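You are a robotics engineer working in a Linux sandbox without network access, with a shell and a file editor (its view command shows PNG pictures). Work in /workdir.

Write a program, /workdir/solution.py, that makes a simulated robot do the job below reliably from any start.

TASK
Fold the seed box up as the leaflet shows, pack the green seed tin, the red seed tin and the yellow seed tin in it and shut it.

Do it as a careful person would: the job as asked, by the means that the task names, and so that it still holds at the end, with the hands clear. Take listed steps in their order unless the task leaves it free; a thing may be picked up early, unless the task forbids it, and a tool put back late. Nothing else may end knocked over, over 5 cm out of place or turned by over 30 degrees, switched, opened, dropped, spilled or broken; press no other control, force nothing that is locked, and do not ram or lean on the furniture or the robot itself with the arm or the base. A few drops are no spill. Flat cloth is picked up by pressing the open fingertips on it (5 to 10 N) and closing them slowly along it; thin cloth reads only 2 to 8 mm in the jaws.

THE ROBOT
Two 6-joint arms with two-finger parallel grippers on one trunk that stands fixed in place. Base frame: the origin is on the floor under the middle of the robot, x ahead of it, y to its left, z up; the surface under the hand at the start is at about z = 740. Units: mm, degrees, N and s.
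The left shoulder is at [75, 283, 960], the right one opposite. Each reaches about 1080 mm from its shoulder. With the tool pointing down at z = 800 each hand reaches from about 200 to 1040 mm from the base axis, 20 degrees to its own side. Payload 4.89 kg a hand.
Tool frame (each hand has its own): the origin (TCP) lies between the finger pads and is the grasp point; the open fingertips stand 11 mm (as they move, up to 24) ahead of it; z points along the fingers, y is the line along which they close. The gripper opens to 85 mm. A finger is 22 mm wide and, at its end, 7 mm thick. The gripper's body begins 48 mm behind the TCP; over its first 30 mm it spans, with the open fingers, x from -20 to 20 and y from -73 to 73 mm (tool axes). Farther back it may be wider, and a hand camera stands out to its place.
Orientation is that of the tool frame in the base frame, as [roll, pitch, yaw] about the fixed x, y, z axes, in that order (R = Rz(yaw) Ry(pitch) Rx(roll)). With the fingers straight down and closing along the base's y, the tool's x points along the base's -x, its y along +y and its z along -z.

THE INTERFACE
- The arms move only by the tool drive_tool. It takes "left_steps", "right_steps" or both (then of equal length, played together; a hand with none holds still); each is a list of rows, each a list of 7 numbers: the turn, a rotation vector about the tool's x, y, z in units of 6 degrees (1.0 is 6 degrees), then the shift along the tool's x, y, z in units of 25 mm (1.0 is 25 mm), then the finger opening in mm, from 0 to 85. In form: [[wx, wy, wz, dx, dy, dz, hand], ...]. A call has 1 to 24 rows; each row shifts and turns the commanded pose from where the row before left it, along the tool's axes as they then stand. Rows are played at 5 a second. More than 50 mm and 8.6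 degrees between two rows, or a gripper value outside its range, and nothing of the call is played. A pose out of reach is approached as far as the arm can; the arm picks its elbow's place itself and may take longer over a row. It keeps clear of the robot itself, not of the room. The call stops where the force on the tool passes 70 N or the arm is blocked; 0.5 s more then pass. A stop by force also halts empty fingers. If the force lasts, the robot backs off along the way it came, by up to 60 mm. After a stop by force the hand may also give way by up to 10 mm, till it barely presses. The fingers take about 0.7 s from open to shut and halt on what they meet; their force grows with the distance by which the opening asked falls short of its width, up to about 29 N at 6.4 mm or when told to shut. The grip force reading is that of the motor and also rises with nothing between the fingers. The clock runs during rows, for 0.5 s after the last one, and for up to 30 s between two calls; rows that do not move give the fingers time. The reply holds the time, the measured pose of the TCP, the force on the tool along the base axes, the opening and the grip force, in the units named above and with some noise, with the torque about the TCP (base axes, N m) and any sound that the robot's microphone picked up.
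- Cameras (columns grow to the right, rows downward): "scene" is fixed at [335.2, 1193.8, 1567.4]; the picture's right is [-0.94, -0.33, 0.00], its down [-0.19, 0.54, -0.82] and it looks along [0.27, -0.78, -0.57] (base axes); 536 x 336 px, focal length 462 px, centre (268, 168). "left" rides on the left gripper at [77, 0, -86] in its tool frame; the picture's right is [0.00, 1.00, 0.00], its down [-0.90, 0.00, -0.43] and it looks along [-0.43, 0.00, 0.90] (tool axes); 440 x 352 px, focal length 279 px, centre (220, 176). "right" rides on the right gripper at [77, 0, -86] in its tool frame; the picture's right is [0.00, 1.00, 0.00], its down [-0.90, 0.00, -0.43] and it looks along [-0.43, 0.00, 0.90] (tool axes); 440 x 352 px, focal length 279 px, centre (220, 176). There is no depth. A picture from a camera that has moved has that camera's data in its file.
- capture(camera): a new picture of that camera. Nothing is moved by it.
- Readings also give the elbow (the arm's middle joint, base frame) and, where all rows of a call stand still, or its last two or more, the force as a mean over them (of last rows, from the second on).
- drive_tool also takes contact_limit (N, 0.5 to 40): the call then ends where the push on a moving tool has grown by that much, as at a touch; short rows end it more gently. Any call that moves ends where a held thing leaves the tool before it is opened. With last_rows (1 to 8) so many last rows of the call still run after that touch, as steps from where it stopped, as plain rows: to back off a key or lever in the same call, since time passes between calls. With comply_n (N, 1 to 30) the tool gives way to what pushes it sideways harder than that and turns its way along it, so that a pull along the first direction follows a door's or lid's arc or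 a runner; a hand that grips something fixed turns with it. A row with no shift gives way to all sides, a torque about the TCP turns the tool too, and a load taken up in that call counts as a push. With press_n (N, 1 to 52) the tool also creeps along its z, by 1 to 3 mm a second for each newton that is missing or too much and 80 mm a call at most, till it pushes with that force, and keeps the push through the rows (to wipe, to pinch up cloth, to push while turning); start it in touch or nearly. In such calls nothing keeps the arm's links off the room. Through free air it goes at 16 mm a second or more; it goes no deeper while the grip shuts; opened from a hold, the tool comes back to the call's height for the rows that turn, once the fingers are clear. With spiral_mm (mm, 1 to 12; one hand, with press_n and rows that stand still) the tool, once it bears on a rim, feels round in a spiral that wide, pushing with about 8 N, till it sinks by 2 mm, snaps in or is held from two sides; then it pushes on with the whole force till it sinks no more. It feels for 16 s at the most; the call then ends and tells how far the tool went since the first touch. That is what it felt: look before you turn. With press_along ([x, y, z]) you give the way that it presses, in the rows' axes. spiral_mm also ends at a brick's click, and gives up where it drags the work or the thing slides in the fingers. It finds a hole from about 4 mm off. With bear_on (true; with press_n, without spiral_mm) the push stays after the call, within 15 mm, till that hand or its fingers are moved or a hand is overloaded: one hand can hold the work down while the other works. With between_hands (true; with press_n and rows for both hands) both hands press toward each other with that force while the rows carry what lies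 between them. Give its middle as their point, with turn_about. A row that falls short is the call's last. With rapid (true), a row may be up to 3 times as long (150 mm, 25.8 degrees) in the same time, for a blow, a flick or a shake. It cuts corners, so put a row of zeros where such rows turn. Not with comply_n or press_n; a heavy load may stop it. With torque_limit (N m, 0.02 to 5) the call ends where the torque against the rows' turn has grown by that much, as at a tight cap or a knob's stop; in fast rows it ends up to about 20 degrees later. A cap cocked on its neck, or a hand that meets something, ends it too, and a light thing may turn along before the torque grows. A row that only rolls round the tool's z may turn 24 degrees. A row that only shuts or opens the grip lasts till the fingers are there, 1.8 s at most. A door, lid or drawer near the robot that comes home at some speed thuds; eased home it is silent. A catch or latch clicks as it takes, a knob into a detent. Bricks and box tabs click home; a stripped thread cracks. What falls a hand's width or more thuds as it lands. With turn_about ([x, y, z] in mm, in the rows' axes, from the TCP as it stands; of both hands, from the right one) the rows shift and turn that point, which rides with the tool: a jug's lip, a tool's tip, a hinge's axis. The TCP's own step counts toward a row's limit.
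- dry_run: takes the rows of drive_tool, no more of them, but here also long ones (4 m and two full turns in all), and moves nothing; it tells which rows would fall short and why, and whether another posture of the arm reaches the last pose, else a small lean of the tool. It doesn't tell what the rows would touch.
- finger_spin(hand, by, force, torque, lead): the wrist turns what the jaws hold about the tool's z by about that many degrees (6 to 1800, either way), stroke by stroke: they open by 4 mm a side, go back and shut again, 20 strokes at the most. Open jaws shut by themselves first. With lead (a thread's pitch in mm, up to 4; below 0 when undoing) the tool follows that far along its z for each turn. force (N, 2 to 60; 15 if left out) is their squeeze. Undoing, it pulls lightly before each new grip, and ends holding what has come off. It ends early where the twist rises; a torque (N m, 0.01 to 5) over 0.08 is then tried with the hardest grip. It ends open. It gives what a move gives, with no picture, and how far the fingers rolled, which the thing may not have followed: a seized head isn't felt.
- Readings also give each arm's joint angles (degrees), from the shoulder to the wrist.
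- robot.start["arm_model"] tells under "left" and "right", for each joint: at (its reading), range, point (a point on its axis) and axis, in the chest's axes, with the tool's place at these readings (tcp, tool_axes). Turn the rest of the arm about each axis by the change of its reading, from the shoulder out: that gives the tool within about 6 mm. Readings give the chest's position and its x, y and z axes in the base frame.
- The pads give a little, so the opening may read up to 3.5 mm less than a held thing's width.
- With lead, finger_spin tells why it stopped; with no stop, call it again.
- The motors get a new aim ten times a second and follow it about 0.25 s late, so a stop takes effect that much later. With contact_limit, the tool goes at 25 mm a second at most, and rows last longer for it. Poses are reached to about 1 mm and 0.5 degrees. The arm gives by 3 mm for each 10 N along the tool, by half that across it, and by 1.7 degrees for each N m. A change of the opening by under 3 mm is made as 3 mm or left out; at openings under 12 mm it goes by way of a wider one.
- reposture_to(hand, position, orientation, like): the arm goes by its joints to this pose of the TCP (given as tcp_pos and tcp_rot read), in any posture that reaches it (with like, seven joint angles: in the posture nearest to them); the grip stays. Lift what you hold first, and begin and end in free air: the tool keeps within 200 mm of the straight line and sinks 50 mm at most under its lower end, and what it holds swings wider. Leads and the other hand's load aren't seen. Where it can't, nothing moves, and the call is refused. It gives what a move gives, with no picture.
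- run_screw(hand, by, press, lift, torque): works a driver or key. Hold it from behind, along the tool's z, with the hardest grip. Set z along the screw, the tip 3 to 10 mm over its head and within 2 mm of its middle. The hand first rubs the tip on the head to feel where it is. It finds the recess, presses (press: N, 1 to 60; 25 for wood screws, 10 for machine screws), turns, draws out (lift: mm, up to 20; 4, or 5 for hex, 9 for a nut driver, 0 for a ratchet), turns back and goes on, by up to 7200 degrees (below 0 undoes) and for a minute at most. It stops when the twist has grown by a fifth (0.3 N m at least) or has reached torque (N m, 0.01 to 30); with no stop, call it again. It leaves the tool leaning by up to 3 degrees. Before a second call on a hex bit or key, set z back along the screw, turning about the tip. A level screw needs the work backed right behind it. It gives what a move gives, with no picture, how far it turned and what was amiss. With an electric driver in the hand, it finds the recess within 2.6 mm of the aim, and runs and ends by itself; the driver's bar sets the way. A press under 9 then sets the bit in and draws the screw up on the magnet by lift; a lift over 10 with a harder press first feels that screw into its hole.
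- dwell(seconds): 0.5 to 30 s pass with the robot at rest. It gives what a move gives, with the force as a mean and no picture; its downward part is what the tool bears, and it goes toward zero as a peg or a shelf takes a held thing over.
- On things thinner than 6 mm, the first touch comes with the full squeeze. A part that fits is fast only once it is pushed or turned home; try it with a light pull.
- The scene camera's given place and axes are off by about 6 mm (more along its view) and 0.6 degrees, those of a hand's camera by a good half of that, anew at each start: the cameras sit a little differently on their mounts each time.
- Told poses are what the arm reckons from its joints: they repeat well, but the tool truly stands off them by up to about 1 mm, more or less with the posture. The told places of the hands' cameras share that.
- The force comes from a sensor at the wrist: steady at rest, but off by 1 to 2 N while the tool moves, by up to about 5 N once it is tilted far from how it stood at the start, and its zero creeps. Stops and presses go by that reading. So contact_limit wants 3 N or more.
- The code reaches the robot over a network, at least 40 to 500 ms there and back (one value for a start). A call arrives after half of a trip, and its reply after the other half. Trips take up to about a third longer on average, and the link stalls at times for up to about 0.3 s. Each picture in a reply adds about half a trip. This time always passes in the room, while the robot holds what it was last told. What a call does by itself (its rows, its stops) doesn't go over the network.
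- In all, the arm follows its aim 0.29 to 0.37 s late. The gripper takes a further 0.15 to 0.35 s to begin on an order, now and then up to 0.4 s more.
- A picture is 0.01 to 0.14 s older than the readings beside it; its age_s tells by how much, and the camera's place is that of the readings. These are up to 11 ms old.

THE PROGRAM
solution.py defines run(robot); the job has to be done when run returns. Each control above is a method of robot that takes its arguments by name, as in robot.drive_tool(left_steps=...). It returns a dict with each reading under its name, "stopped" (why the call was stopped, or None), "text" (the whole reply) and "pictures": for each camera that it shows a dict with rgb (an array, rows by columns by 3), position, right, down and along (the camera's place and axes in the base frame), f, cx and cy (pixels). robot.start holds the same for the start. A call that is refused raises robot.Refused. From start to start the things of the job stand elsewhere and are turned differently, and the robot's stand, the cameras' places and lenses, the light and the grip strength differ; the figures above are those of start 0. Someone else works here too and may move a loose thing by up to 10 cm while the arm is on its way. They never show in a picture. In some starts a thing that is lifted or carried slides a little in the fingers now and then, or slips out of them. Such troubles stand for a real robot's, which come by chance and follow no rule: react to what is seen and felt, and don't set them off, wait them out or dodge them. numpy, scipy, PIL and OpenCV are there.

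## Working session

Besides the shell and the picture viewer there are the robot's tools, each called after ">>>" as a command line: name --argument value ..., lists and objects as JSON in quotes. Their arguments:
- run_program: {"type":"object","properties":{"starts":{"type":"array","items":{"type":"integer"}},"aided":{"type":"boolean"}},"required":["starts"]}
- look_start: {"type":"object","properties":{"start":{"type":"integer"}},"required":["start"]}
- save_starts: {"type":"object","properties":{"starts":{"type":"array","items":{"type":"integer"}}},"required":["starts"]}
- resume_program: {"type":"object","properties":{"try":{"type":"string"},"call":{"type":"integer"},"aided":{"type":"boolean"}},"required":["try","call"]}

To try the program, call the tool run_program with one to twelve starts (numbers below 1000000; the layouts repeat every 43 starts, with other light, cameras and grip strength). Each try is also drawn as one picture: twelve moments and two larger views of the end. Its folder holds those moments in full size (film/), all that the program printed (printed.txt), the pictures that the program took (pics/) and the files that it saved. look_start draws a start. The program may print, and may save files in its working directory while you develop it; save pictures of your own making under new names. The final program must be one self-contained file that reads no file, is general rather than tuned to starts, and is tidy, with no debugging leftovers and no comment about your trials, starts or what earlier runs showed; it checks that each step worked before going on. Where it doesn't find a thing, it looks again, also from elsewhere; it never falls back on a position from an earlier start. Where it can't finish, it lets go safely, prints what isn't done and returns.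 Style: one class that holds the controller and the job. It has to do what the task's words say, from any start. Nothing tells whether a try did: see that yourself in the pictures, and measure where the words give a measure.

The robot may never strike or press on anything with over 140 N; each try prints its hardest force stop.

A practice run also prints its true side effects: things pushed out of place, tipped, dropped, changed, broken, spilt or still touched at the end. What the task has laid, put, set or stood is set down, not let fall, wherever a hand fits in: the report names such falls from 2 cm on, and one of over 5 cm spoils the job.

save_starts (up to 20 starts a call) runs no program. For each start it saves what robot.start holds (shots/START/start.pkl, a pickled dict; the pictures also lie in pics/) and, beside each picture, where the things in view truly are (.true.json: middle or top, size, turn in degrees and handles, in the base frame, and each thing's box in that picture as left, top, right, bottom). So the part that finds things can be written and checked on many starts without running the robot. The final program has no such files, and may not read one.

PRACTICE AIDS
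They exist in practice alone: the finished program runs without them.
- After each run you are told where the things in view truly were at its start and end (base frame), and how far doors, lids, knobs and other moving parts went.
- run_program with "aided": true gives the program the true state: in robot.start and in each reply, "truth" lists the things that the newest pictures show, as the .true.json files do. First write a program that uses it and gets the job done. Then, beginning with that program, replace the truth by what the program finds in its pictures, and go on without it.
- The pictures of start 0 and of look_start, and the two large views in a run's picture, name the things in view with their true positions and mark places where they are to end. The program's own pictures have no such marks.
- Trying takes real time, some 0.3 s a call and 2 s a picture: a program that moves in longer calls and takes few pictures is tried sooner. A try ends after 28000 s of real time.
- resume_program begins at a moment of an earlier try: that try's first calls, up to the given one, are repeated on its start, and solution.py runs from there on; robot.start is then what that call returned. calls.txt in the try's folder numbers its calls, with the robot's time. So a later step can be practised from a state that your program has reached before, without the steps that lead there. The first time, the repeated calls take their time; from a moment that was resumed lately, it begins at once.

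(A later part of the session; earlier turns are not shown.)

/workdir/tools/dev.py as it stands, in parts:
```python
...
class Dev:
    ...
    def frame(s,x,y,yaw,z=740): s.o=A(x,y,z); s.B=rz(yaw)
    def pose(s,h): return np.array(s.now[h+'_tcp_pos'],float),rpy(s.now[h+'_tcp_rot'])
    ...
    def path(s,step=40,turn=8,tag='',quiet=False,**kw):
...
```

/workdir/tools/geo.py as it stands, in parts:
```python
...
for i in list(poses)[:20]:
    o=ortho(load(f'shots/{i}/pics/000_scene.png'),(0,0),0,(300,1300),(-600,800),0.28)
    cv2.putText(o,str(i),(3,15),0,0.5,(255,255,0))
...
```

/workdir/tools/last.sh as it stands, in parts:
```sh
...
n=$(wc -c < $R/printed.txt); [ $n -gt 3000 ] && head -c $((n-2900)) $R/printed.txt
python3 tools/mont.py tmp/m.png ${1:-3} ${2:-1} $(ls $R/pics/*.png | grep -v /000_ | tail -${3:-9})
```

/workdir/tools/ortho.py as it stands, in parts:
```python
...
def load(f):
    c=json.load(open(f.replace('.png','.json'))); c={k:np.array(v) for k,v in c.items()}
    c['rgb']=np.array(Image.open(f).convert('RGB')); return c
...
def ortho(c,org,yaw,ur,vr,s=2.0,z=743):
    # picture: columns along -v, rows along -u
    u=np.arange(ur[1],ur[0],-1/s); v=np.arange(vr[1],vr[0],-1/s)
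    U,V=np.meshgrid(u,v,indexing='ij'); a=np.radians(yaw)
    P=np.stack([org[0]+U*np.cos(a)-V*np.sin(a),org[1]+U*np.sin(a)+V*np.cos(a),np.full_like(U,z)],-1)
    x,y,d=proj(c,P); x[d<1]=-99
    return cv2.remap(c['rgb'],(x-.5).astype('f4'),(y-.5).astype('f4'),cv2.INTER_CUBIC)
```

```bash
mkdir -p /workdir/src; cd /workdir; cat > src/a_head.py <<'E'
"""Folds the seed box, packs the three seed tins into it and shuts it.

Box frame: origin under the middle of the box's floor, u away from the robot, v toward the lid,
z up from the bench. Units are mm, degrees, N and s.
"""
import re
from types import SimpleNamespace

import cv2
import numpy as np
from scipy.optimize import least_squares
from scipy.spatial.transform import Rotation


def vec(*values):
    return np.array(values, float)


def unit(v):
    return np.asarray(v, float) / np.linalg.norm(v)


def sin(angle):
    return np.sin(np.radians(angle))


def cos(angle):
    return np.cos(np.radians(angle))


def wrap(angle, period=360):
    return (angle + period / 2) % period - period / 2


def about(axis, angle):
    return Rotation.from_rotvec(np.radians(angle) * np.asarray(axis, float)).as_matrix()


def heading(angle):
    """Direction in the box's v-z plane, counted from v toward z."""
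    return vec(0, cos(angle), sin(angle))


U, V, Z = np.eye(3)


def down(lean=0, yaw=0, tilt=0):
    """Tool pointing down, turned by yaw, its wrist leant toward -v by lean and toward -u by tilt."""
    return about(U, lean) @ about(V, -tilt) @ about(Z, yaw) @ np.diag([-1.0, 1.0, -1.0])


def mirrored(half):
    return half + [(-u, v) for u, v in reversed(half)]


def blank_panels():
    """Name: (parent, a point of its crease, direction away from the crease, outline when flat)."""
    panels = {
        "floor": (None, (0, 0), (0, 0), mirrored([(96.5, -91.6), (96.5, 91.4)])),
        "front wall": ("floor", (0, -91.6), (0, -1), mirrored([(97, -91.6), (97, -142.5)])),
        "wall top": ("front wall", (0, -142.5), (0, -1), mirrored([(95, -142.5), (95, -149.5)])),
        "inner wall": ("wall top", (0, -149.5), (0, -1), mirrored(
            [(94.5, -149.5), (91.5, -199.3), (72, -199.3), (70, -202.5), (37, -202.5), (35, -199.3)])),
        "back wall": ("floor", (0, 91.4), (0, 1), mirrored([(97, 91.4), (97, 142.4)])),
        "lid": ("back wall", (0, 142.4), (0, 1), mirrored([(92, 142.4), (92, 315.6)])),
        "flap": ("lid", (0, 315.6), (0, 1), mirrored([(87.5, 315.6), (75, 358)])),
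    }
    side = [(96.5, -88.3), (147.5, -88.3), (147.5, 88.3), (96.5, 88.3)]
    ear = [(99.5, 88.3), (146, 88.3), (146, 126), (136, 146.3), (99.5, 146.3)]
    wing = [(92, 148), (107, 157), (120, 172), (132, 193), (132, 291), (92, 307)]
    for flank, su in FLANKS.items():
        panels[f"{flank} side"] = ("floor", (su * 96.5, 0), (su, 0), [(su * u, v) for u, v in side])
        panels[f"{flank} wing"] = ("lid", (su * 92, 230), (su, 0), [(su * u, v) for u, v in wing])
        for end, sv in (("front", -1), ("back", 1)):
            panels[f"{flank} {end} ear"] = (
                f"{flank} side", (su * 122, sv * 88.3), (0, sv), [(su * u, sv * v) for u, v in ear])
    return panels


HANDS = ("left", "right")
FLANKS = {"near": -1, "far": 1}
PANELS = blank_panels()
CARD = 3.0
CARD_WARMTH = 0.26
TIN = vec(84, 54, 19)
E
cat > src/c_vision.py <<'E'
    # ---------------------------------------------------------------- pictures

    def snap(self, hand):
        """A hand camera's picture as colours relative to the bench, with the robot masked out."""
        picture = self.call("capture", camera=hand)["pictures"][hand]
        logs = np.log(cv2.GaussianBlur(picture["rgb"].astype(np.float32), (0, 0), 0.8) + 4)
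        red, green, blue = logs.transpose(2, 0, 1)
        view = SimpleNamespace(
            hand=hand, origin=np.array(picture["position"], float), f=picture["f"],
            axes=np.column_stack([picture[k] for k in ("right", "down", "along")]),
            centre=vec(picture["cx"], picture["cy"]) - 0.5,
            warm=red - blue, tint=green - (red + blue) / 2, light=logs.mean(axis=2))
        covered = np.zeros(red.shape, np.uint8)
        for name in HANDS:
            balls = self.robot_balls(name, with_arm=name != hand)
            pixels, depths = self.project(view, balls[:, :3])
            for pixel, depth, radius in zip(pixels, depths, balls[:, 3]):
                if depth > radius + 10:
                    size = view.f * (radius + (2 if name == hand else 6)) / np.sqrt(depth ** 2 - radius ** 2)
                    cv2.circle(covered, tuple(int(c) for c in pixel), int(size) + 1, 1, -1)
        dark = view.light < np.percentile(view.light, 80) - 1.1
        view.clear = (covered == 0) & (cv2.dilate(dark.astype(np.uint8), np.ones((3, 3))) == 0)
        if hand not in self.bench_colour:
            self.bench_colour[hand] = self.palest_colour(view)
        view.warm -= self.bench_colour[hand][0]
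        view.tint -= self.bench_colour[hand][1]
        view.clear_card = view.clear & (abs(view.tint - 0.15 * np.maximum(view.warm, 0)) < 0.12)
        return view

    @staticmethod
    def palest_colour(view):
        """The bench's colour: the strongest of the colours that are cooler than card and straw."""
        warm, tint = view.warm[view.clear], view.tint[view.clear]
        levels = np.percentile(warm, 8) + np.arange(-0.02, 0.15, 0.01)
        level = max(levels, key=lambda x: np.count_nonzero(abs(warm - x) < 0.03))
        near = abs(warm - level) < 0.05
        return float(np.median(warm[near])), float(np.median(tint[near]))

    def camera(self, view, mount=None):
        mount = self.mounts[view.hand] if mount is None else mount
        return view.origin + view.axes @ mount[:3], view.axes @ about(mount[3:], 1)

    def project(self, view, points, mount=None):
        origin, axes = self.camera(view, mount)
        local = (points - origin) @ axes
        return view.centre + view.f * local[..., :2] / np.maximum(local[..., 2:], 1), local[..., 2]

    def unproject(self, view, pixels, height):
        origin, axes = self.camera(view)
        rays = np.concatenate([(pixels - view.centre) / view.f, np.ones_like(pixels[..., :1])], -1) @ axes.T
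        return origin + rays * (self.bench + height - origin[2]) / np.minimum(rays[..., 2:], -0.05)

    @staticmethod
    def sample(picture, pixels):
        pixels = pixels.astype(np.float32)
        return cv2.remap(picture.astype(np.float32), pixels[..., 0], pixels[..., 1], cv2.INTER_LINEAR)

    @staticmethod
    def cardness(view):
        """1 where the picture shows card, -1 where it shows the bench, 0 where it doesn't tell."""
        return np.clip(3 * (2 * view.warm / CARD_WARMTH - 1), -1, 1) * view.clear_card

    def plan_view(self, view, picture, corner, shape, cell):
        """A picture laid flat on the bench: rows run along the base's x, columns along its y."""
        rows, columns = np.indices(shape)
        points = np.dstack([corner[0] + cell * rows, corner[1] + cell * columns, np.full(shape, self.bench)])
        return self.sample(picture, self.project(view, points)[0])

    def on_bench(self, points, margin):
        return (points[..., 0] > self.bench_front + margin) & (points[..., 1] > self.bench_end + margin)

    def find_bench(self, views):
        """Finds the bench's front edge and its right-hand end, where its grey gives way to the ground."""
        corner, shape, cell = (330, -760), (300, 680), 2
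        plans = [self.plan_view(v, -self.cardness(v), corner, shape, cell) for v in views]
        grey = np.clip(sum(plans), -1, 1).astype(np.float32)
        rise = cv2.blur(grey, (1, 7))
        rise = np.minimum(rise[8:], -rise[:-8]).clip(0).sum(axis=1)
        front = int(np.argmax(rise)) + 4
        behind = cv2.blur(grey[front + 5:front + 130, :300], (7, 1))
        ends = np.minimum(behind[:, 8:], -behind[:, :-8]).clip(0).sum(axis=0)
        if rise.max() < 60 or ends.max() < 30:
            return False
        self.bench_front = corner[0] + cell * front
        self.bench_end = corner[1] + cell * (int(np.argmax(ends)) + 4)
        return True

    # ---------------------------------------------------------------- finding the box

    def place_panels(self, box, folds):
        """Each panel's turn and shift from its flat outline into the base frame."""
        placed = {"floor": (about(Z, box[2]), vec(box[0], box[1], self.bench))}
        for name, (parent, crease, outward, _) in PANELS.items():
            if parent:
                turn, shift = placed[parent]
                pivot = vec(*crease, CARD / 2)
                fold = about((outward[1], -outward[0], 0), folds[name])
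                placed[name] = (turn @ fold, turn @ (pivot - fold @ pivot) + shift)
        return placed

    def silhouette(self, placed, to_pixels, shape):
        mask = np.zeros(shape, np.uint8)
        for name, (turn, shift) in placed.items():
            corners = np.array([(u, v, z) for u, v in PANELS[name][3] for z in (0, CARD)]) @ turn.T + shift
            hull = cv2.convexHull(np.round(to_pixels(corners).clip(-3000, 3000) * 8).astype(np.int32))
            cv2.fillConvexPoly(mask, hull, 1, shift=3)
        return mask

    def seen_outline(self, view, placed):
        return self.silhouette(placed, lambda points: self.project(view, points)[0], view.warm.shape)

    def search_box(self, views, turns, reach):
        """Coarse pose of the box: its outline is slid and turned over the pictures laid flat."""
        cell, half = 4, 105
        span = half + int(reach / cell)
        corner = self.box[:2] - cell * span
        rows, columns = np.indices((2 * span + 1,) * 2)
        inside = self.on_bench(np.dstack([corner[0] + cell * rows, corner[1] + cell * columns]), 4)
        plans = [self.plan_view(v, self.cardness(v), corner, inside.shape, cell) * inside for v in views]
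        best = (-np.inf, self.box)
        for turn in turns:
            placed = self.place_panels(self.box + turn * Z, self.folds)
            score = 0
            for view, plan in zip(views, plans):
                def flat(points):
                    cast = self.unproject(view, self.project(view, points)[0], 0)
                    cast = np.where(points[:, 2:] < self.bench + 2 * CARD, points, cast)
                    return ((cast[:, :2] - self.box[:2]) / cell + half)[:, ::-1]
                mask = self.silhouette(placed, flat, (2 * half + 1,) * 2)
                pattern = 2.0 * mask - cv2.dilate(mask, np.ones((13, 13)))
                score = score + cv2.matchTemplate(plan, pattern.astype(np.float32), cv2.TM_CCORR)
            if score.max() > best[0]:
                spot = np.unravel_index(score.argmax(), score.shape)
                best = (score.max(), vec(*(corner + cell * (np.array(spot) + half)), self.box[2] + turn))
        return best[1]

    def trace_edges(self, view, placed, reach):
        """Looks across the model's outline, up to reach pixels, for the step from card to bench."""
        mask = self.seen_outline(view, placed)
        names, spots, pixels, normals = [], [], [], []
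        for name, (turn, shift) in placed.items():
            outline = np.array([(u, v, 0) for u, v in PANELS[name][3]], float)
            for start, end in zip(outline, np.roll(outline, -1, axis=0)):
                count = int(np.linalg.norm(end - start) / 5)
                if count < 3:
                    continue
                line = np.linspace(start, end, count + 1)[1:-1]
                faces = np.stack([line, line + CARD * Z])
                seen = self.project(view, faces @ turn.T + shift)[0]
                run = seen[0, -1] - seen[0, 0]
                if np.linalg.norm(run) < count - 2:
                    continue
                for normal in (unit((run[1], -run[0])), unit((-run[1], run[0]))):
                    outer = int((seen[1] - seen[0]).mean(axis=0) @ normal > 0)
                    names += [name] * len(line)
                    spots.append(faces[outer])
                    pixels.append(seen[outer])
                    normals.append(np.tile(normal, (len(line), 1)))
        names, spots, pixels, normals = np.array(names), np.vstack(spots), np.vstack(pixels), np.vstack(normals)
        probes = pixels[:, None] + normals[:, None] * vec(-4, 0, 2.5, 4, 7)[:, None]
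        keep = (self.sample(mask, probes[:, 2:]).max(axis=1) < 0.3)
        keep &= self.sample(view.clear_card, probes).min(axis=1) > 0.99
        keep &= self.on_bench(self.unproject(view, probes[:, -1], 0), 4)
        if not keep.any():
            return None
        names, spots, pixels, normals = names[keep], spots[keep], pixels[keep], normals[keep]
        offsets = np.arange(-reach - 4, reach + 4.1, 0.5)
        rays = pixels[:, None] + normals[:, None] * offsets[:, None]
        warm = self.sample(view.warm, rays)
        blocked = 1 - self.sample(view.clear_card, rays)
        level = cv2.blur(warm, (5, 1))
        inner, outer = level[:, 2:-14], level[:, 14:-2]
        slope = warm[:, 6:-10] - warm[:, 10:-6]
        valid = (inner - outer > 0.12) & (outer < 0.7 * CARD_WARMTH) & (cv2.blur(blocked, (17, 1))[:, 8:-8] < 0.01)
        score = np.where(valid, slope * (1 - 0.3 * abs(offsets[8:-8]) / reach), 0)
        peak = score.argmax(axis=1)[:, None]
        window = peak + 8 + np.arange(-4, 5)
        weight = np.take_along_axis(-np.gradient(warm, axis=1), window, axis=1).clip(1e-4) ** 2
        offset = (weight * offsets[window]).sum(axis=1) / weight.sum(axis=1)
        found = score.max(axis=1) > 0.04
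        return SimpleNamespace(view=view, tried=len(found), names=names[found], spots=spots[found],
                               normals=normals[found], pixels=(pixels + normals * offset[:, None])[found])

    def fit_box(self, views, box, hinges=(), mounts=(), reaches=(12, 6, 3)):
        """Fits the box's pose, the named hinges and the named cameras' mounts to the outline seen."""
        first = np.concatenate([box, [self.folds[h] for h in hinges]] + [np.zeros(6)] * len(mounts))
        spread = np.concatenate([[20, 20, 6], [6] * len(hinges)] + [[1.5] * 3 + [0.15] * 3] * len(mounts))

        def unpack(x):
            folds = {**self.folds, **dict(zip(hinges, x[3:]))}
            return folds, {**self.mounts, **dict(zip(mounts, x[3 + len(hinges):].reshape(-1, 6)))}

        def misses(x, traces):
            folds, cameras = unpack(x)
            placed = self.place_panels(x[:3], folds)
            result = []
            for trace in traces:
                points = np.empty_like(trace.spots)
                for name, (turn, shift) in placed.items():
                    part = trace.names == name
                    points[part] = trace.spots[part] @ turn.T + shift
                pixels = self.project(trace.view, points, cameras[trace.view.hand])[0]
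                result.append(((pixels - trace.pixels) * trace.normals).sum(axis=1))
            return np.concatenate(result + [0.3 * (x - first) / spread])

        x = first
        for reach in reaches:
            placed = self.place_panels(x[:3], unpack(x)[0])
            traces = [t for t in (self.trace_edges(v, placed, reach) for v in views) if t]
            x = least_squares(misses, x, args=(traces,), loss="cauchy", f_scale=reach / 4,
                              x_scale=spread, max_nfev=15).x
        matched = int(np.count_nonzero(abs(misses(x, traces)[:-len(x)]) < 1.5))
        share = matched / max(1, sum(t.tried for t in traces))
        folds, cameras = unpack(x)
        return SimpleNamespace(box=x[:3], folds=folds, mounts=cameras, matched=matched, share=share,
                               good=matched >= 35 and share > 0.6)

    def likeliest(self, view, options):
        """The folds among options that explain the picture best; on a tie, the earliest."""
        rows, columns = np.indices(view.warm.shape)
        ground = self.unproject(view, np.dstack([columns, rows]).astype(float), 0)
        evidence = self.cardness(view) * self.on_bench(ground, 4)
        scores = np.array([(evidence * self.seen_outline(view, self.place_panels(
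            self.box, {**self.folds, **option}))).sum() for option in options])
        return options[int(np.argmax(scores > scores.max() - 120))]

    # ---------------------------------------------------------------- finding the tins

    def find_tin(self, view, colour, base=0.0):
        """Middle and turn of the tin of that colour; whole tells that all of its top was seen."""
        warm, tint = view.warm, view.tint
        paint = {"green": (tint > 0.2) & (warm < 0.15),
                 "red": (tint < -0.15) & (warm > 0.3),
                 "yellow": (tint > 0.19) & (warm > 0.6) & (view.light > np.median(view.light) - 0.45)}[colour]
        paint &= view.light > np.percentile(view.light, 80) - 1.5
        paint = cv2.morphologyEx(paint.astype(np.uint8), cv2.MORPH_OPEN, np.ones((3, 3)))
        count, labels = cv2.connectedComponents(cv2.dilate(paint, np.ones((7, 7))))
        best = None
        for label in range(1, count):
            pixels = np.argwhere((labels == label) & (paint > 0))[:, ::-1].astype(np.float32)
            if len(pixels) < 40:
                continue
            hull = cv2.convexHull(pixels)[:, 0].astype(float)
            flat = self.unproject(view, hull, base + TIN[2] - 3)[:, :2].astype(np.float32)
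            middle, sides, turn = cv2.minAreaRect(flat)
            length, width = max(sides), min(sides)
            error = abs(length - TIN[0]) + abs(width - TIN[1])
            if not self.on_bench(np.array(middle), 0) or length > 115 or width > 80 or length < 35:
                continue
            if best is None or error < best.error:
                best = SimpleNamespace(colour=colour, at=np.array(middle), error=error, size=(length, width),
                                       turn=wrap(turn + 90 * (sides[1] > sides[0]), 180),
                                       whole=abs(length - TIN[0]) < 7 and abs(width - TIN[1]) < 8)
        return best
E
cat > src/b_ctrl.py <<'E'


class SeedBoxJob:
    """Controller for both arms, the vision that finds box and tins, and the job's steps."""

    class Failed(Exception):
        """A step could not be completed."""

    def __init__(self, robot):
        self.robot = robot
        self.now = robot.start
        chest = np.array(robot.start["chest position"], float)
        self.shoulders = {h: chest + robot.start["arm_model"][h]["point"][0] for h in HANDS}
        self.aims = {h: (*self.measured(h), 85.0) for h in HANDS}
        self.pressing = {}
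        self.mounts = {h: np.zeros(6) for h in HANDS}
        self.bench_colour = {}
        self.bench = 740.0
        self.bench_front = self.bench_end = None
        self.box = self.station = None
        self.folds = dict.fromkeys(PANELS, 0.0)
        self.tins = {}

    # ---------------------------------------------------------------- readings and arm geometry

    def call(self, control, **arguments):
        reply = getattr(self.robot, control)(**arguments)
        self.now = {**self.now, **reply}
        return reply

    def measured(self, hand):
        turn = Rotation.from_euler("xyz", self.now[f"{hand}_tcp_rot"], degrees=True).as_matrix()
        return np.array(self.now[f"{hand}_tcp_pos"], float), turn

    def opening(self, hand):
        return self.now[f"{hand}_grip_width"]

    @staticmethod
    def finger_spread(opening):
        return 37 - (85.4 - opening) / 2

    def tip_length(self, opening):
        """How far the fingertips stand ahead of the TCP; their links swing them forward as they shut."""
        return np.sqrt(57.5 ** 2 - self.finger_spread(opening) ** 2) - 32.6

    def arm_joints(self, hand, tcp, turn):
        """The arm's joints from the wrist inward, and how much further it could stretch."""
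        side = 1 if hand == "left" else -1
        shoulder = self.shoulders[hand]
        wrist = tcp - 242 * turn[:, 2]
        dx, dy = (wrist - shoulder)[:2]
        azimuth = np.arctan2(dy, dx) + side * np.arcsin(min(1, 134 / np.hypot(dx, dy)))
        ahead, across = vec(np.cos(azimuth), np.sin(azimuth), 0), vec(-np.sin(azimuth), np.cos(azimuth), 0)
        knuckle = wrist - 100 * unit(np.cross(turn[:, 2], across))
        out, up = (knuckle - shoulder) @ ahead, knuckle[2] - shoulder[2]
        stretch = np.hypot(out, up)
        pitch = np.arctan2(up, out) + np.arccos(min(1, (425 ** 2 + stretch ** 2 - 392 ** 2) / (850 * stretch)))
        elbow = shoulder + 425 * (np.cos(pitch) * ahead + np.sin(pitch) * Z)
        return [wrist, knuckle, knuckle + side * 127 * across, elbow], 817 - stretch

    def spare_reach(self, hand, pose):
        return self.arm_joints(hand, *pose[:2])[1]

    def robot_balls(self, hand, with_arm):
        """Balls (x, y, z, radius) that cover a gripper and, if asked, its arm."""
        def rod(start, end, radius):
            count = int(np.linalg.norm(end - start) / (0.7 * radius)) + 2
            return [np.append(point, radius) for point in np.linspace(start, end, count)]

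        opening = self.opening(hand)
        tip, spread, swing = self.tip_length(opening), self.finger_spread(opening), 46 * (85 - opening) / 85
        balls = []
        for s in (1, -1):
            inner, outer = vec(0, s * (13.2 + spread), tip - 44.5), vec(0, s * (31.2 + spread), tip - 51)
            crank = vec(0, s * (30.6 + 31.7 * cos(swing - 7)), -83 + 31.7 * sin(swing - 7))
            for x in (-7 * U, 7 * U):
                pad = x + vec(0, s * (opening / 2 + 4), tip)
                balls += rod(pad - 4 * Z, pad - 37 * Z, 5) + rod(inner + x, outer + x, 8)
                balls += rod(outer + x, crank + x, 8) + rod(inner + 2 * x, vec(0, s * 13.2, -77) + 2 * x, 7)
            balls += rod(vec(0, s * (opening / 2 + 7), tip - 11), inner, 7)
        if with_arm:
            balls += rod(-95 * Z, -200 * Z, 42) + [vec(-38, 0, -96, 26), vec(83, 0, -98, 25), vec(55, 0, -115, 15)]
        tcp, turn = self.measured(hand)
        balls = [np.append(turn @ ball[:3] + tcp, ball[3]) for ball in balls]
        if with_arm:
            joints = [tcp - 200 * turn[:, 2]] + self.arm_joints(hand, tcp, turn)[0]
            for start, end in zip(joints, joints[1:]):
                balls += rod(start, end, 52)
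        return np.array(balls)

E
cat > tools/vt1.py <<'E'
import sys,json,pickle,time; sys.path.insert(0,'/workdir/tools')
src=''.join(open(f'/workdir/src/{f}.py').read() for f in ('a_head','b_ctrl','c_vision')); exec(src)
from PIL import Image
np.set_printoptions(precision=1,suppress=True,linewidth=220)
poses=json.load(open('tmp/poses.json')); lay={}
class R:
    def capture(s,camera): return {'pictures':s.start['pictures']}
for i in range(20):
    r=R(); r.start=pickle.load(open(f'shots/{i}/start.pkl','rb')); j=SeedBoxJob(r); t0=time.time()
    vs=[j.snap(h) for h in HANDS]
    ok=j.find_bench(vs)
    if not ok: print(i,'no bench'); j.bench_front=430; j.bench_end=-600
    j.box=vec(j.bench_front+190,150,0); b=j.search_box(vs,range(-60,61,4),250); f=j.fit_box(vs[:1],b)
    tr={}
    for c in ('scene','left','right'):
        for x in json.load(open(f'shots/{i}/pics/000_{c}.true.json'))['things']:
            if x['name'] in('seed tin','leaflet'): tr[tuple(x['centre'])]=x
    out=''
    for c in ('green','red','yellow'):
        t=min([t for t in (j.find_tin(v,c) for v in vs) if t],key=lambda t:t.error,default=None)
        if t:
            x=min(tr.values(),key=lambda x:np.hypot(*(t.at-x['centre'][:2]))); out+=f" {c[0]}{t.at-x['centre'][:2]}{wrap(t.turn-x['yaw'],180):.0f}{'' if t.whole else '?'}"
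    print(i,j.bench_front,j.bench_end,b-poses[str(i)],f.box-poses[str(i)],f.matched,f'{f.share:.2f} {time.time()-t0:.1f}s',out)
    lay[i]=dict(front=j.bench_front,end=j.bench_end,box=poses[str(i)],things=[(x['name'],*x['centre'][:2],x['yaw'],x.get('size')) for x in tr.values()])
json.dump(lay,open('tmp/lay.json','w'))
E
python3 tools/vt1.py
```

```text
0 550 -398 [ 3.   2.  -1.4] [1.  0.5 0.2] 187 0.86 0.5s  g[-0.1  1.5]1 r[-1.7  1.3]-0 y[-5.7  2.3]-1
1 502 -352 [2.  4.  1.7] [-1.1  2.2 -0.1] 206 0.85 0.4s  g[-0.  -1.4]1 r[-0.4  0.6]0 y[-0.2  1.1]1
2 600 -390 [ 2.   4.  -0.7] [-1.3  4.2 -0.2] 129 0.60 0.5s  g[-0.2  5.2]-0 r[-1.7  6.7]0 y[-3.9  6.3]-0
3 506 -400 [ 9.   8.  -0.4] [ 5.1 11.7  0.6] 98 0.45 0.5s  g[0.5 2.4]0 r[2.  1.8]0 y[1.9 2. ]-0
4 594 -358 [-5.   3.  -0.2] [-5.3  0.5  0.5] 130 0.71 0.4s  g[ 0.5 -1.3]-2 r[0.5 2.5]-0 y[ 3.8 -2.3]-0
5 648 -448 [ 1.   4.  -3.1] [-0.3  3.4 -2.4] 67 0.44 0.5s  g[-2.3 -2. ]1 r[-1.7 -3.3]-0 y[-7.8 -3. ]1
6 498 -454 [-1.   8.   0.3] [-2.3  7.1 -0.1] 175 0.96 0.5s  g[-3.5  1.1]1 r[1.3 1.8]0 y[ 2.9 -0.9]0
7 550 -502 [1.  0.  0.3] [-0.1  1.5  0.2] 189 0.89 0.5s  g[1.8 2.1]1 r[ 0.7 -0.5]1 y[2.9 0.4]1
8 500 -504 [-1.  -1.  -1.3] [-1.  -2.7  0.3] 159 0.84 0.5s  g[ 0.2 -4.4]0 r[ 0.4 -4. ]-0 y[-2.8 -3.5]-1
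9 602 -458 [ 5.   3.  -0.1] [2.6 4.3 0.3] 195 0.87 0.4s  g[ 3.7 -2. ]0 r[5.5 0.3]-1 y[ 6.4 -2.6]-1
10 500 -508 [ 3.  -2.   0.3] [-0.   0.4  0.4] 196 0.94 0.5s  g[ 2.2 -5.1]0 r[ 13.4 -24.8]25? y[ 4.8 -6.8]1
11 600 -494 [4.  1.  1.6] [ 1.8 -2.5  0. ] 173 0.90 0.5s  g[-2.5  5.9]1 r[-1.3  5.1]1 y[-6.1  9.5]1
12 548 -498 [-2.   7.  -2.1] [-3.8  1.4 -0.2] 161 0.80 0.5s  g[3.  1.9]-0 r[-8.   6.7]-1 y[2.5 2.8]0
13 548 -350 [-2.   1.  -1.7] [-3.8 -0.2  0.2] 180 0.82 0.5s  g[4.1 0.1]-0 r[5.  1.6]-0 y[-2.4  0.8]-5
14 600 -554 [8.  6.  1.2] [ 2.1  6.1 -0.3] 92 0.59 0.5s  g[ 7.2 -1. ]-0? r[5.5 3.1]-0 y[24.2 32.9]-78?
15 496 -396 [-2.   2.  -1.5] [ 1.8 -1.3 -0. ] 105 0.79 0.5s  g[-12.8 -14.5]-2? r[-6.5 -0.1]-0 y[-10.5  -0.6]1
16 600 -444 [-1.   0.  -1.8] [1.6 0.7 0. ] 129 0.89 0.5s  g[-6.7 -2.1]3 r[-2.6 -1.5]1 y[-2.3  2.7]-0
17 456 -498 [ 2. -3. -1.] [-3.4 -5.2 -0.5] 97 0.82 0.5s  g[ 2.4 -2. ]-0 r[3.6 0.1]-0 y[ 0.2 -0.9]-0
18 648 -398 [ 6.  -1.  -1.4] [ 5.8 -1.5 -0.3] 171 0.96 0.4s  g[-7.2 -1.8]-1 r[-4.  -2.6]-0 y[-31.7  -0.3]-81?
19 548 -448 [ 1.   2.  -0.3] [-1.7 -0.  -0.1] 121 0.72 0.5s  g[-1.1  1.3]0 r[-1.8  2.9]-0 y[-1.7  2.4]-0
```

```bash
cd /workdir; python3 - <<'E'
import json,numpy as np
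lay=json.load(open('tmp/lay.json'))
for i,l in lay.items():
    e=round(l['front']/50)*50; lf=[t for t in l['things'] if t[0]=='leaflet'][0]
    print(f"{i:>2} e{e} end{l['end']} box({l['box'][0]-e:.0f},{l['box'][1]:.0f},{l['box'][2]:.0f}) leaf({lf[1]-e:.0f},{lf[2]:.0f},{lf[3]:.0f},{lf[4]}) tins",[(int(t[1]-e),int(t[2])) for t in l['things'] if t[0]!='leaflet'])
E
```

```text
Traceback (most recent call last):
  File "<stdin>", line 4, in <module>
IndexError: list index out of range
```

```bash
cd /workdir; python3 - <<'E'
import json,numpy as np
lay=json.load(open('tmp/lay.json'))
for i,l in lay.items():
    e=round(l['front']/50)*50; lf=([t for t in l['things'] if t[0]=='leaflet']+[('',e,0,0,None)])[0]
    print(f"{i:>2} e{e} end{l['end']} box({l['box'][0]-e:.0f},{l['box'][1]:.0f},{l['box'][2]:.0f}) leaf({lf[1]-e:.0f},{lf[2]:.0f},{lf[3]:.0f},{lf[4]}) tins",[(int(t[1]-e),int(t[2])) for t in l['things'] if t[0]!='leaflet'])
E
```

```text
 0 e550 end-398 box(227,216,-3) leaf(0,0,0,None) tins [(103, -119), (252, -133), (405, -119)]
 1 e500 end-352 box(186,198,2) leaf(0,0,0,None) tins [(97, -169), (271, -71), (374, -109)]
 2 e600 end-390 box(224,218,13) leaf(0,0,0,None) tins [(82, -64), (218, -199), (412, -67)]
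 3 e500 end-400 box(243,218,12) leaf(0,0,0,None) tins [(139, -25), (240, -133), (359, -180)]
 4 e600 end-358 box(173,283,12) leaf(0,0,0,None) tins [(99, -137), (129, -10), (264, -192)]
 5 e650 end-448 box(179,102,23) leaf(0,0,0,None) tins [(101, -225), (65, -110), (306, -222)]
 6 e500 end-454 box(169,110,20) leaf(0,0,0,None) tins [(96, -236), (267, -185), (408, -241)]
 7 e550 end-502 box(253,146,28) leaf(0,0,0,None) tins [(343, -138), (127, -127), (288, -261)]
 8 e500 end-504 box(155,139,1) leaf(0,0,0,None) tins [(170, -135), (201, -291), (461, -141)]
 9 e600 end-458 box(215,207,4) leaf(0,0,0,None) tins [(141, -161), (311, -59), (336, -186)]
10 e500 end-508 box(207,12,-0) leaf(0,0,0,None) tins [(104, -266), (445, -106), (436, -251)]
11 e600 end-494 box(238,5,26) leaf(0,0,0,None) tins [(61, -118), (74, -303), (335, -264)]
12 e550 end-498 box(202,239,-22) leaf(0,0,0,None) tins [(190, -213), (208, -50), (309, -269)]
13 e550 end-350 box(254,289,-18) leaf(0,0,0,None) tins [(112, -159), (167, -41), (329, -43)]
14 e600 end-554 box(162,68,7) leaf(0,0,0,None) tins [(249, -387), (164, -231), (367, -128)]
15 e500 end-396 box(128,144,1) leaf(0,0,0,None) tins [(411, -42), (188, -144), (303, -159)]
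16 e600 end-444 box(147,202,2) leaf(0,0,0,None) tins [(356, -66), (183, -71), (127, -250)]
17 e450 end-498 box(146,141,-11) leaf(0,0,0,None) tins [(180, -158), (96, -324), (339, -189)]
18 e650 end-398 box(158,199,-15) leaf(0,0,0,None) tins [(226, -235), (104, -146), (367, -206)]
19 e550 end-448 box(163,176,-4) leaf(0,0,0,None) tins [(134, -119), (286, -110), (239, -223)]
```

```bash
cd /workdir; python3 - <<'E'
import json,sys,numpy as np,cv2
sys.path.insert(0,'tools'); from ortho import *
lay=json.load(open('tmp/lay.json')); ims=[]
for i,l in lay.items():
    e=round(l['front']/50)*50
    o=ortho(load(f'shots/{i}/pics/000_scene.png'),(e,0),0,(-40,660),(-600,700),0.29,z=741).copy()
    cv2.putText(o,str(i),(3,15),0,0.5,(255,255,0))
    for x in (0,300,350): cv2.line(o,(0,int((660-x)*.29)),(400,int((660-x)*.29)),(255,0,0))
    cv2.line(o,(int(700*.29),0),(int(700*.29),400),(0,0,255))
    ims.append(o)
Image.fromarray(np.vstack([np.hstack(ims[k:k+4]) for k in range(0,20,4)])).save('tmp/m.png')
E
```

```text
(no output)
```

View /workdir/tmp/m.png

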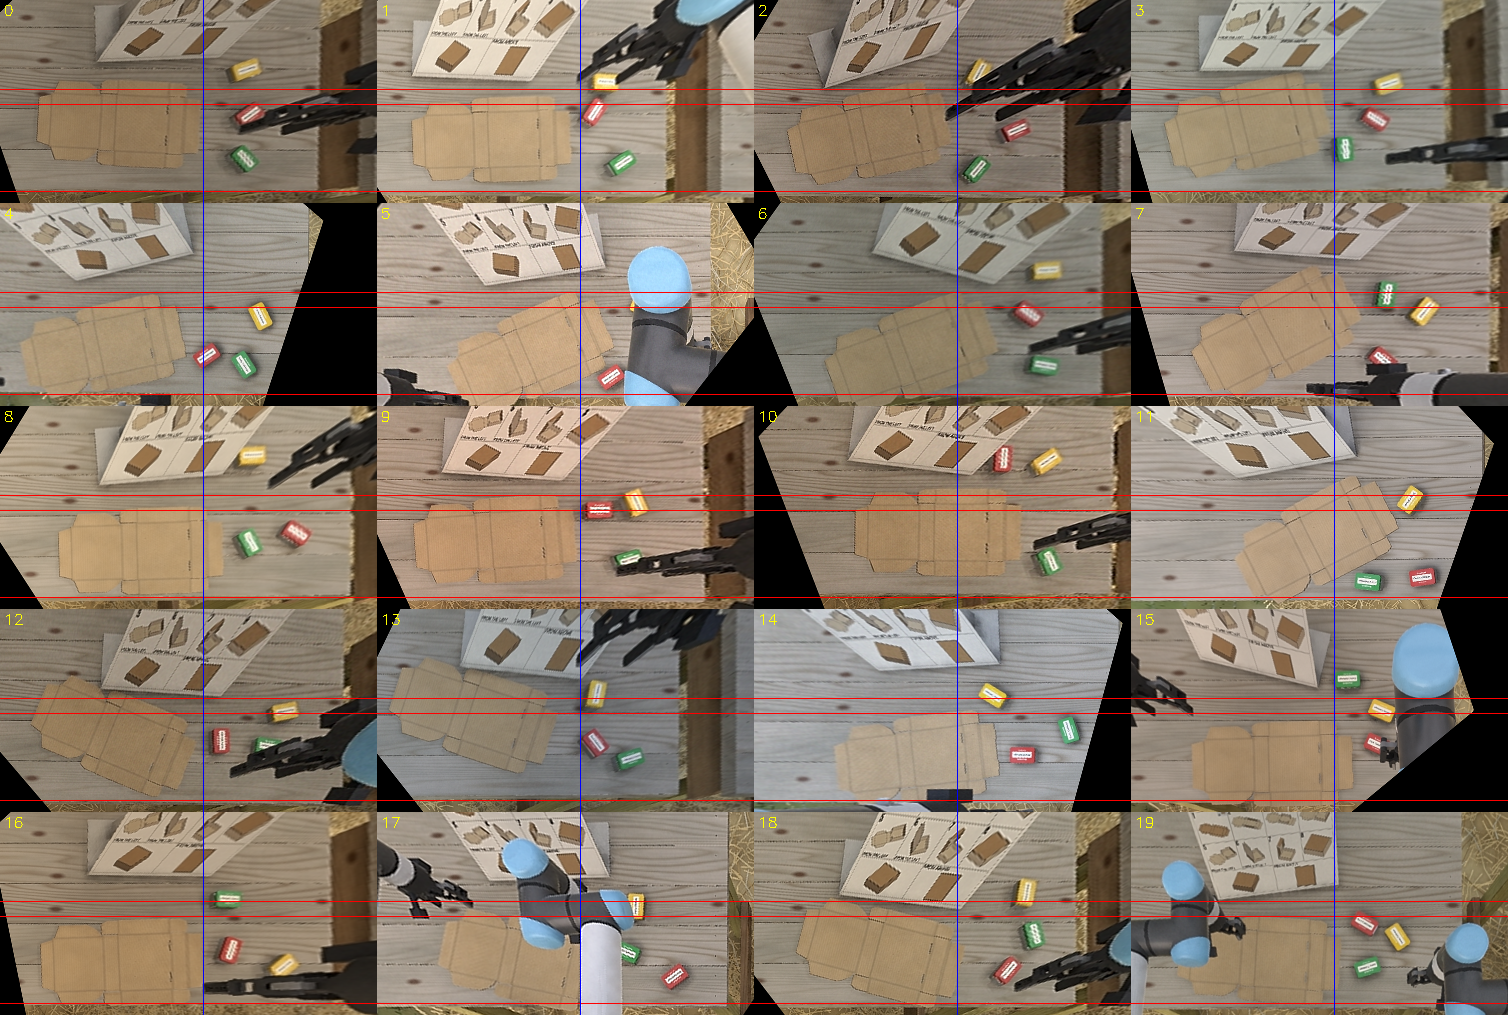

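```bash
cd /workdir; cat > tools/reach.py <<'E'
import sys,json,pickle; sys.path.insert(0,'/workdir/tools')
src=''.join(open(f'/workdir/src/{f}.py').read() for f in ('a_head','b_ctrl','c_vision')); exec(src)
class R: start=pickle.load(open('shots/0/start.pkl','rb'))
j=SeedBoxJob(R); print(j.shoulders)
K={'right':[('lid',(0,185,60),down(30)),('tinR',(0,46,70),down()),('tinF',(40,-30,70),down(yaw=90)),('ear',(154,-123,60),down(20)),('look',(0,-110,200),down(yaw=90)),('hold',(30,30,70),down(33))],
   'left':[('side',(170,25,70),down(-20)),('ear',(130,100,70),down(-20,-90)),('hold',(0,40,70),down(-25)),('look',(0,300,200),down(yaw=-90)),('lid',(0,218,40),down(-55)),('lid0',(0,340,190),down(-30))]}
for x in (565,615,665,715,765):
  for y in (50,100,150,200,250,300):
    print(x,y,' '.join(f"{h[0]}.{n}={j.spare_reach(h,(vec(x,y,740)+p-24.6*Rm[:,2],Rm)):.0f}" for h in K for n,p,Rm in K[h]))
E
python3 tools/reach.py
```

```text
{'left': array([ 60.2, 419.8, 960. ]), 'right': array([  60.2, -420.2,  960. ])}
565 50 r.lid=197 r.tinR=196 r.tinF=218 r.ear=217 r.look=255 r.hold=284 l.side=201 l.ear=263 l.hold=376 l.look=354 l.lid=413 l.lid0=357
565 100 r.lid=159 r.tinR=160 r.tinF=186 r.ear=197 r.look=227 r.hold=254 l.side=217 l.ear=274 l.hold=393 l.look=358 l.lid=399 l.lid0=343
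565 150 r.lid=120 r.tinR=122 r.tinF=151 r.ear=175 r.look=196 r.hold=221 l.side=230 l.ear=281 l.hold=406 l.look=358 l.lid=380 l.lid0=325
565 200 r.lid=79 r.tinR=83 r.tinF=115 r.ear=149 r.look=164 r.hold=187 l.side=238 l.ear=285 l.hold=413 l.look=353 l.lid=358 l.lid0=304
565 250 r.lid=38 r.tinR=42 r.tinF=78 r.ear=122 r.look=129 r.hold=150 l.side=244 l.ear=284 l.hold=416 l.look=344 l.lid=333 l.lid0=280
565 300 r.lid=-4 r.tinR=1 r.tinF=39 r.ear=92 r.look=93 r.hold=112 l.side=245 l.ear=280 l.hold=414 l.look=331 l.lid=305 l.lid0=254
615 50 r.lid=161 r.tinR=161 r.tinF=179 r.ear=170 r.look=216 r.hold=241 l.side=154 l.ear=214 l.hold=329 l.look=310 l.lid=363 l.lid0=313
615 100 r.lid=125 r.tinR=126 r.tinF=148 r.ear=151 r.look=190 r.hold=213 l.side=169 l.ear=225 l.hold=345 l.look=314 l.lid=351 l.lid0=301
615 150 r.lid=87 r.tinR=89 r.tinF=115 r.ear=130 r.look=161 r.hold=182 l.side=180 l.ear=232 l.hold=357 l.look=313 l.lid=334 l.lid0=284
615 200 r.lid=49 r.tinR=52 r.tinF=81 r.ear=106 r.look=130 r.hold=150 l.side=189 l.ear=235 l.hold=364 l.look=309 l.lid=313 l.lid0=264
615 250 r.lid=9 r.tinR=13 r.tinF=45 r.ear=80 r.look=97 r.hold=115 l.side=194 l.ear=235 l.hold=366 l.look=300 l.lid=290 l.lid0=242
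615 300 r.lid=-32 r.tinR=-28 r.tinF=7 r.ear=52 r.look=62 r.hold=79 l.side=195 l.ear=230 l.hold=364 l.look=288 l.lid=263 l.lid0=216
665 50 r.lid=124 r.tinR=123 r.tinF=138 r.ear=122 r.look=177 r.hold=198 l.side=106 l.ear=165 l.hold=281 l.look=265 l.lid=314 l.lid0=269
665 100 r.lid=90 r.tinR=90 r.tinF=109 r.ear=105 r.look=151 r.hold=171 l.side=120 l.ear=175 l.hold=296 l.look=268 l.lid=302 l.lid0=257
665 150 r.lid=53 r.tinR=55 r.tinF=77 r.ear=85 r.look=124 r.hold=142 l.side=131 l.ear=182 l.hold=307 l.look=268 l.lid=287 l.lid0=241
665 200 r.lid=16 r.tinR=19 r.tinF=44 r.ear=62 r.look=94 r.hold=111 l.side=139 l.ear=185 l.hold=314 l.look=264 l.lid=268 l.lid0=223
665 250 r.lid=-23 r.tinR=-19 r.tinF=10 r.ear=37 r.look=62 r.hold=78 l.side=144 l.ear=185 l.hold=316 l.look=256 l.lid=246 l.lid0=202
665 300 r.lid=-62 r.tinR=-58 r.tinF=-26 r.ear=10 r.look=29 r.hold=43 l.side=145 l.ear=181 l.hold=315 l.look=244 l.lid=221 l.lid0=177
715 50 r.lid=85 r.tinR=85 r.tinF=96 r.ear=74 r.look=136 r.hold=153 l.side=58 l.ear=116 l.hold=234 l.look=219 l.lid=264 l.lid0=223
715 100 r.lid=52 r.tinR=53 r.tinF=68 r.ear=58 r.look=112 r.hold=128 l.side=72 l.ear=126 l.hold=248 l.look=222 l.lid=254 l.lid0=212
715 150 r.lid=18 r.tinR=19 r.tinF=38 r.ear=39 r.look=85 r.hold=101 l.side=82 l.ear=132 l.hold=258 l.look=222 l.lid=239 l.lid0=198
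715 200 r.lid=-18 r.tinR=-16 r.tinF=7 r.ear=17 r.look=57 r.hold=71 l.side=89 l.ear=135 l.hold=264 l.look=218 l.lid=221 l.lid0=180
715 250 r.lid=-55 r.tinR=-52 r.tinF=-26 r.ear=-6 r.look=26 r.hold=40 l.side=94 l.ear=135 l.hold=266 l.look=211 l.lid=201 l.lid0=160
715 300 r.lid=-94 r.tinR=-89 r.tinF=-61 r.ear=-32 r.look=-6 r.hold=6 l.side=95 l.ear=131 l.hold=265 l.look=200 l.lid=177 l.lid0=137
765 50 r.lid=46 r.tinR=45 r.tinF=53 r.ear=26 r.look=94 r.hold=108 l.side=10 l.ear=67 l.hold=186 l.look=173 l.lid=215 l.lid0=177
765 100 r.lid=14 r.tinR=14 r.tinF=27 r.ear=11 r.look=71 r.hold=85 l.side=23 l.ear=76 l.hold=199 l.look=175 l.lid=205 l.lid0=166
765 150 r.lid=-19 r.tinR=-18 r.tinF=-2 r.ear=-7 r.look=46 r.hold=59 l.side=33 l.ear=82 l.hold=208 l.look=175 l.lid=191 l.lid0=153
765 200 r.lid=-54 r.tinR=-51 r.tinF=-32 r.ear=-28 r.look=18 r.hold=30 l.side=40 l.ear=85 l.hold=214 l.look=171 l.lid=175 l.lid0=137
765 250 r.lid=-90 r.tinR=-86 r.tinF=-64 r.ear=-50 r.look=-11 r.hold=0 l.side=44 l.ear=85 l.hold=216 l.look=165 l.lid=155 l.lid0=117
765 300 r.lid=-127 r.tinR=-123 r.tinF=-97 r.ear=-75 r.look=-42 r.hold=-32 l.side=45 l.ear=81 l.hold=215 l.look=154 l.lid=133 l.lid0=96
```

```bash
cd /workdir; cut -c1-250 runs/015_start10/printed.txt | sed 's/|l F\[[^]]*\] //; s/\[71[0-9.]*, [0-9.]*, 74[0-9.]*\] [-0-9.]* t0//' ; cut -c1-250 runs/016_start10/printed.txt | sed 's/|l F\[[^]]*\] //; s/\[71[0-9.]*, [0-9.]*, 74[0-9.]*\] [-0-9.]* t0//'; cut -c1-220 runs/017_start10/printed.txt | sed -n '9,25p' | sed 's/|r F\[[^]]*\] //; s/\[71[0-9.]*, [0-9.]*, 74[0-9.]*\] [-0-9.]* t0//'
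```

```text
 130.0 up |r tip[  0.8 -84.3  21.2] err[-1.1  1.4  2.1] F[-3.9  5.2 14.4] w20.5  FW=88.8 IW=62.3 LS=90.2 RFE=89.6 RS=90.2 WT=97.1
16.4
 131.5 up |r tip[  0.9 -84.4  21.2] err[-1.   1.3 -0.4] F[-1.2  6.4  7.6] w19.8  FW=88.8 IW=62.9 LS=90.1 RFE=89.6 RS=90.2 WT=96.7
17.0
 133.1 up |r tip[  0.8 -84.5  21.2] err[-1.   1.2 -2.9] F[0.3 6.9 4.2] w19.8  FW=88.8 IW=63.4 LS=90.1 RFE=89.5 RS=90.1 WT=96.3
16.2
 134.7 up |r tip[  0.9 -84.6  21.2] err[-0.9  1.1 -5.4] F[ 1.7  7.4 -0.2] w19.8  FW=88.8 IW=63.9 LS=90.1 RFE=89.5 RS=90.1 WT=95.9
16.8
 136.3 up |r tip[  0.6 -85.1  21.2] err[-1.2  0.6 -7.9] F[ 1.4  7.  -0.2] w19.8  FW=88.8 IW=64.5 LS=90.1 RFE=89.5 RS=90.1 WT=95.5
16.1
 137.8 up |r tip[  0.3 -85.3  22.6] err[-1.5  0.5 -9. ] F[ 1.3  5.2 -2.9] w19.8  FW=88.8 IW=65.3 LS=90.1 RFE=89.5 RS=90.1 WT=94.9
16.7
 139.4 up |r tip[ -0.  -85.4  24.7] err[-1.8  0.4 -9.3] F[ 1.8  5.2 -3.8] w19.5 [712.0, 13.0, 743.0] 0.0 t1 FW=88.8 IW=66.3 LS=90.1 RFE=89.5 RS=90.1 WT=94.2
15.5
       ([712.0, 13.0, 743.0], 0.0, 1) BW=1 FW=89 IW=66 LBE=70 LLW=0 LS=90 L=-0 LF=0 RLW=0 RS=90 WT=94
       ([712.0, 13.0, 743.0], 0.0, 1) BW=1 FW=89 IW=66 LBE=70 LLW=0 LS=90 L=-0 LF=0 RLW=0 RS=90 WT=94
 143.2 open |r tip[ -0.3 -85.4  23.9] err[ -2.1   0.3 -11.8] F[-0.2  0.5  2. ] w40.0  FW=87.8 IW=53.3 LS=89.6 RS=89.6 WT=89.1
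 144.4 away |r tip[ -1.4 -89.4  94.9] err[-1.2 -1.  -5.1] F[-1.   0.1 -1. ] w39.7  FW=51.1 IW=37.8 LS=80.9 RS=81.1 WT=57.0
       ([712.0, 13.0, 741.0], 0.0, 0) BW=0 FW=51 IW=38 LBE=70 LFE=80 LLW=0 LS=81 L=-0 RBE=69 RLW=0 RS=81 WT=57
 129.9 open |r tip[ -2.1 -78.4  16. ] err[-2.  -1.1 -5.1] F[-0.7  1.3  1.2] w34.9  FW=88.3 IW=51.6 LS=89.6 RS=89.6 WT=94.0
 132.2 down |r tip[  0.  -77.1   5.2] err[ 0.  -0.2  0.1] F[-1.7 -0.3 -0.6] w34.9  FW=88.5 IW=55.4 LS=89.6 RS=89.6 WT=94.2
       ([712.0, 14.0, 741.0], 0.0, 0) BW=0 FW=88 IW=55 LBE=70 LLW=0 LS=90 L=-0 LF=0 RLW=0 RS=90 WT=94
 134.2 close |r tip[  0.  -81.3   4.6] err[ 0.1 -0.3 -0.4] F[ 1.6  0.3 -0.3] w26.2  FW=88.8 IW=65.5 LS=89.8 RS=89.8 WT=94.8
5.2
 135.9 close |r tip[  0.1 -82.4   5.1] err[ 0.2  1.3 -0. ] F[-0.8  4.5  0. ] w23.7  FW=88.7 IW=74.2 LS=89.5 RS=89.5 WT=88.7
10.4
 137.7 close |r tip[  0.3 -87.2   5.6] err[ 0.3 -0.3  0.6] F[-1.5  0.1 -0.1] w14.1  FW=89.4 IW=103.4 LS=88.7 RS=88.7 WT=70.8
16.3
 140.1 close |r tip[  0.4 -89.4   5.7] err[ 0.4 -2.2  0.7] F[-1.9 -5.8  2.8] w9.3  FW=90.2 IW=109.1 LS=88.4 RS=88.4 WT=71.0
19.7
       ([712.0, 14.0, 741.0], 0.0, 0) BW=0 FW=90 IW=109 LBE=70 LLW=0 LS=88 L=-0 LF=0 RLW=0 RS=88 WT=71
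       ([712.0, 14.0, 741.0], 0.0, 0) BW=0 FW=90 IW=109 LBE=70 LLW=0 LS=88 L=-0 LF=0 RFE=90 RLW=0 RS=88 WT=71
 143.5 open |r tip[  0.6 -89.1   7.5] err[ 0.6 -1.9  0.7] F[-0.7  0.  -0.3] w40.3  FW=89.6 IW=102.5 LS=88.5 RFE=89.6 RS=88.5 WT=76.4
 144.9 away |r tip[  0.1 -87.7 101. ] err[0.1 0.5 1. ] F[-0.4 -0.1 -0.8] w40.3  FW=89.6 IW=102.0 LS=88.6 RFE=89.6 RS=88.6 WT=77.0
       ([712.0, 14.0, 741.0], 0.0, 0) BW=0 FW=90 IW=102 LBE=70 LFE=90 LLW=0 LS=89 L=-0 RBE=69 RFE=90 RS=89 WT=77
 163.2 down |l tip[-149.2  235.     1.5] err[-0.1 -0.3  0.8] F[0.7 1.  0.1] w0.0  BW=-0.1 LLW=0.4 L=0.2 LF=0.0 RLW=0.3
 165.4 edge |l tip[-139.6  236.2    0.9] err[0. 0. 0.] F[-17.7   4.8   5. ] w0.0  BW=-0.1 LLW=0.0 L=0.1 LF=0.0 RLW=0.3
 168.6 lift |l tip[-128.9  236.3   27.7] err[0. 0. 0.] F[-15.    5.2   5.7] w0.0  BW=-0.2 LLW=39.9 L=0.2 LF=0.1 RLW=0.3
 171.8 fold |l tip[-72.5 236.1  16. ] err[-0.4  0.9  3. ] F[0.3 1.  4.9] w0.0  BW=-0.2 LLW=155.5 L=0.2 LF=0.2 RLW=0.4
 174.1 flat |l tip[-72.  236.1   5.8] err[0. 0. 0.] F[-1.9 -0.  13.4] w0.0  BW=-0.2 LLW=172.0 L=0.2 LF=0.2 RLW=0.4
 176.3 off |l tip[-125.7  234.5   82. ] err[-0.5 -0.9 -2.4] F[-0.2  1.1 -0.5] w0.0  BW=-0.2 LLW=92.1 L=0.2 LF=0.2 RLW=0.4
       ([716.0, 14.0, 742.0], 0.0, 0) BW=-0 IW=95 LBE=70 LLW=92 LS=89 L=0 LF=0 RBE=69 RLW=0 RS=89 WT=84
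 178.7  |l tip[150.3 238.7  89.7] err[ 0.4 -1.3 -0.3] F[ 0.3  0.5 -0.1] w0.0  BW=-0.2 LLW=92.1 L=0.2 LF=0.2 RLW=0.4
 180.3 down |l tip[149.1 234.7   0.3] err[ 0.1 -0.6 -0.4] F[0.5 0.3 0.5] w0.0  BW=-0.2 LLW=92.1 L=0.2 LF=0.2 RLW=0.4
 182.4 edge |l tip[141.2 236.5   3.5] err[0. 0. 0.] F[18.9  4.7  0.5] w0.0  BW=-0.2 LLW=92.0 L=0.2 LF=0.2 RLW=4.1
 185.7 lift |l tip[128.6 236.4  30.2] err[0. 0. 0.] F[12.2  3.3  4.4] w0.0  BW=-0.2 LLW=92.0 L=0.2 LF=0.2 RLW=44.9
 188.9 fold |l tip[ 72.8 234.9  13.5] err[ 0.7 -0.3  0.5] F[1.6 1.4 4.9] w0.0  BW=-0.3 LLW=92.0 L=0.3 LF=0.2 RLW=159.0
 191.3 flat |l tip[ 71.2 234.5   5.6] err[0. 0. 0.] F[-2.4  0.5 14.9] w0.0  BW=-0.2 LLW=92.0 L=0.3 LF=0.2 RLW=172.0
 199.9 stay |l tip[ 71.4 234.6   5.6] err[0.2 0.1 0. ] F[-2.   0.5 14.5] w0.0 |r tip[  1.  184.7   2.3] err[2.3 0.5 0.1] F[-5.8 -3.6 44.1] w0.0  BW=-0.2 LLW=92.0 L=0.3 LF=0.2 RLW=172.0
 202.1 off |l tip[124.1 235.   82.1] err[-1.1 -0.4 -2.3] F[0.2 0.3 0.2] w0.0  BW=-0.2 LLW=92.0 L=0.3 LF=0.2 RLW=103.0
       ([716.0, 15.0, 742.0], 0.0, 0) BW=-0 IW=95 LBE=70 LLW=92 LS=89 L=0 LF=0 RBE=69 RLW=103 RS=89
 205.4  |l tip[  0.  374.4  90. ] err[-0.  -0.7 -0. ] F[0.3 0.8 0.3] w0.0  BW=-0.2 LLW=92.0 L=0.3 LF=0.2 RLW=103.0
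```

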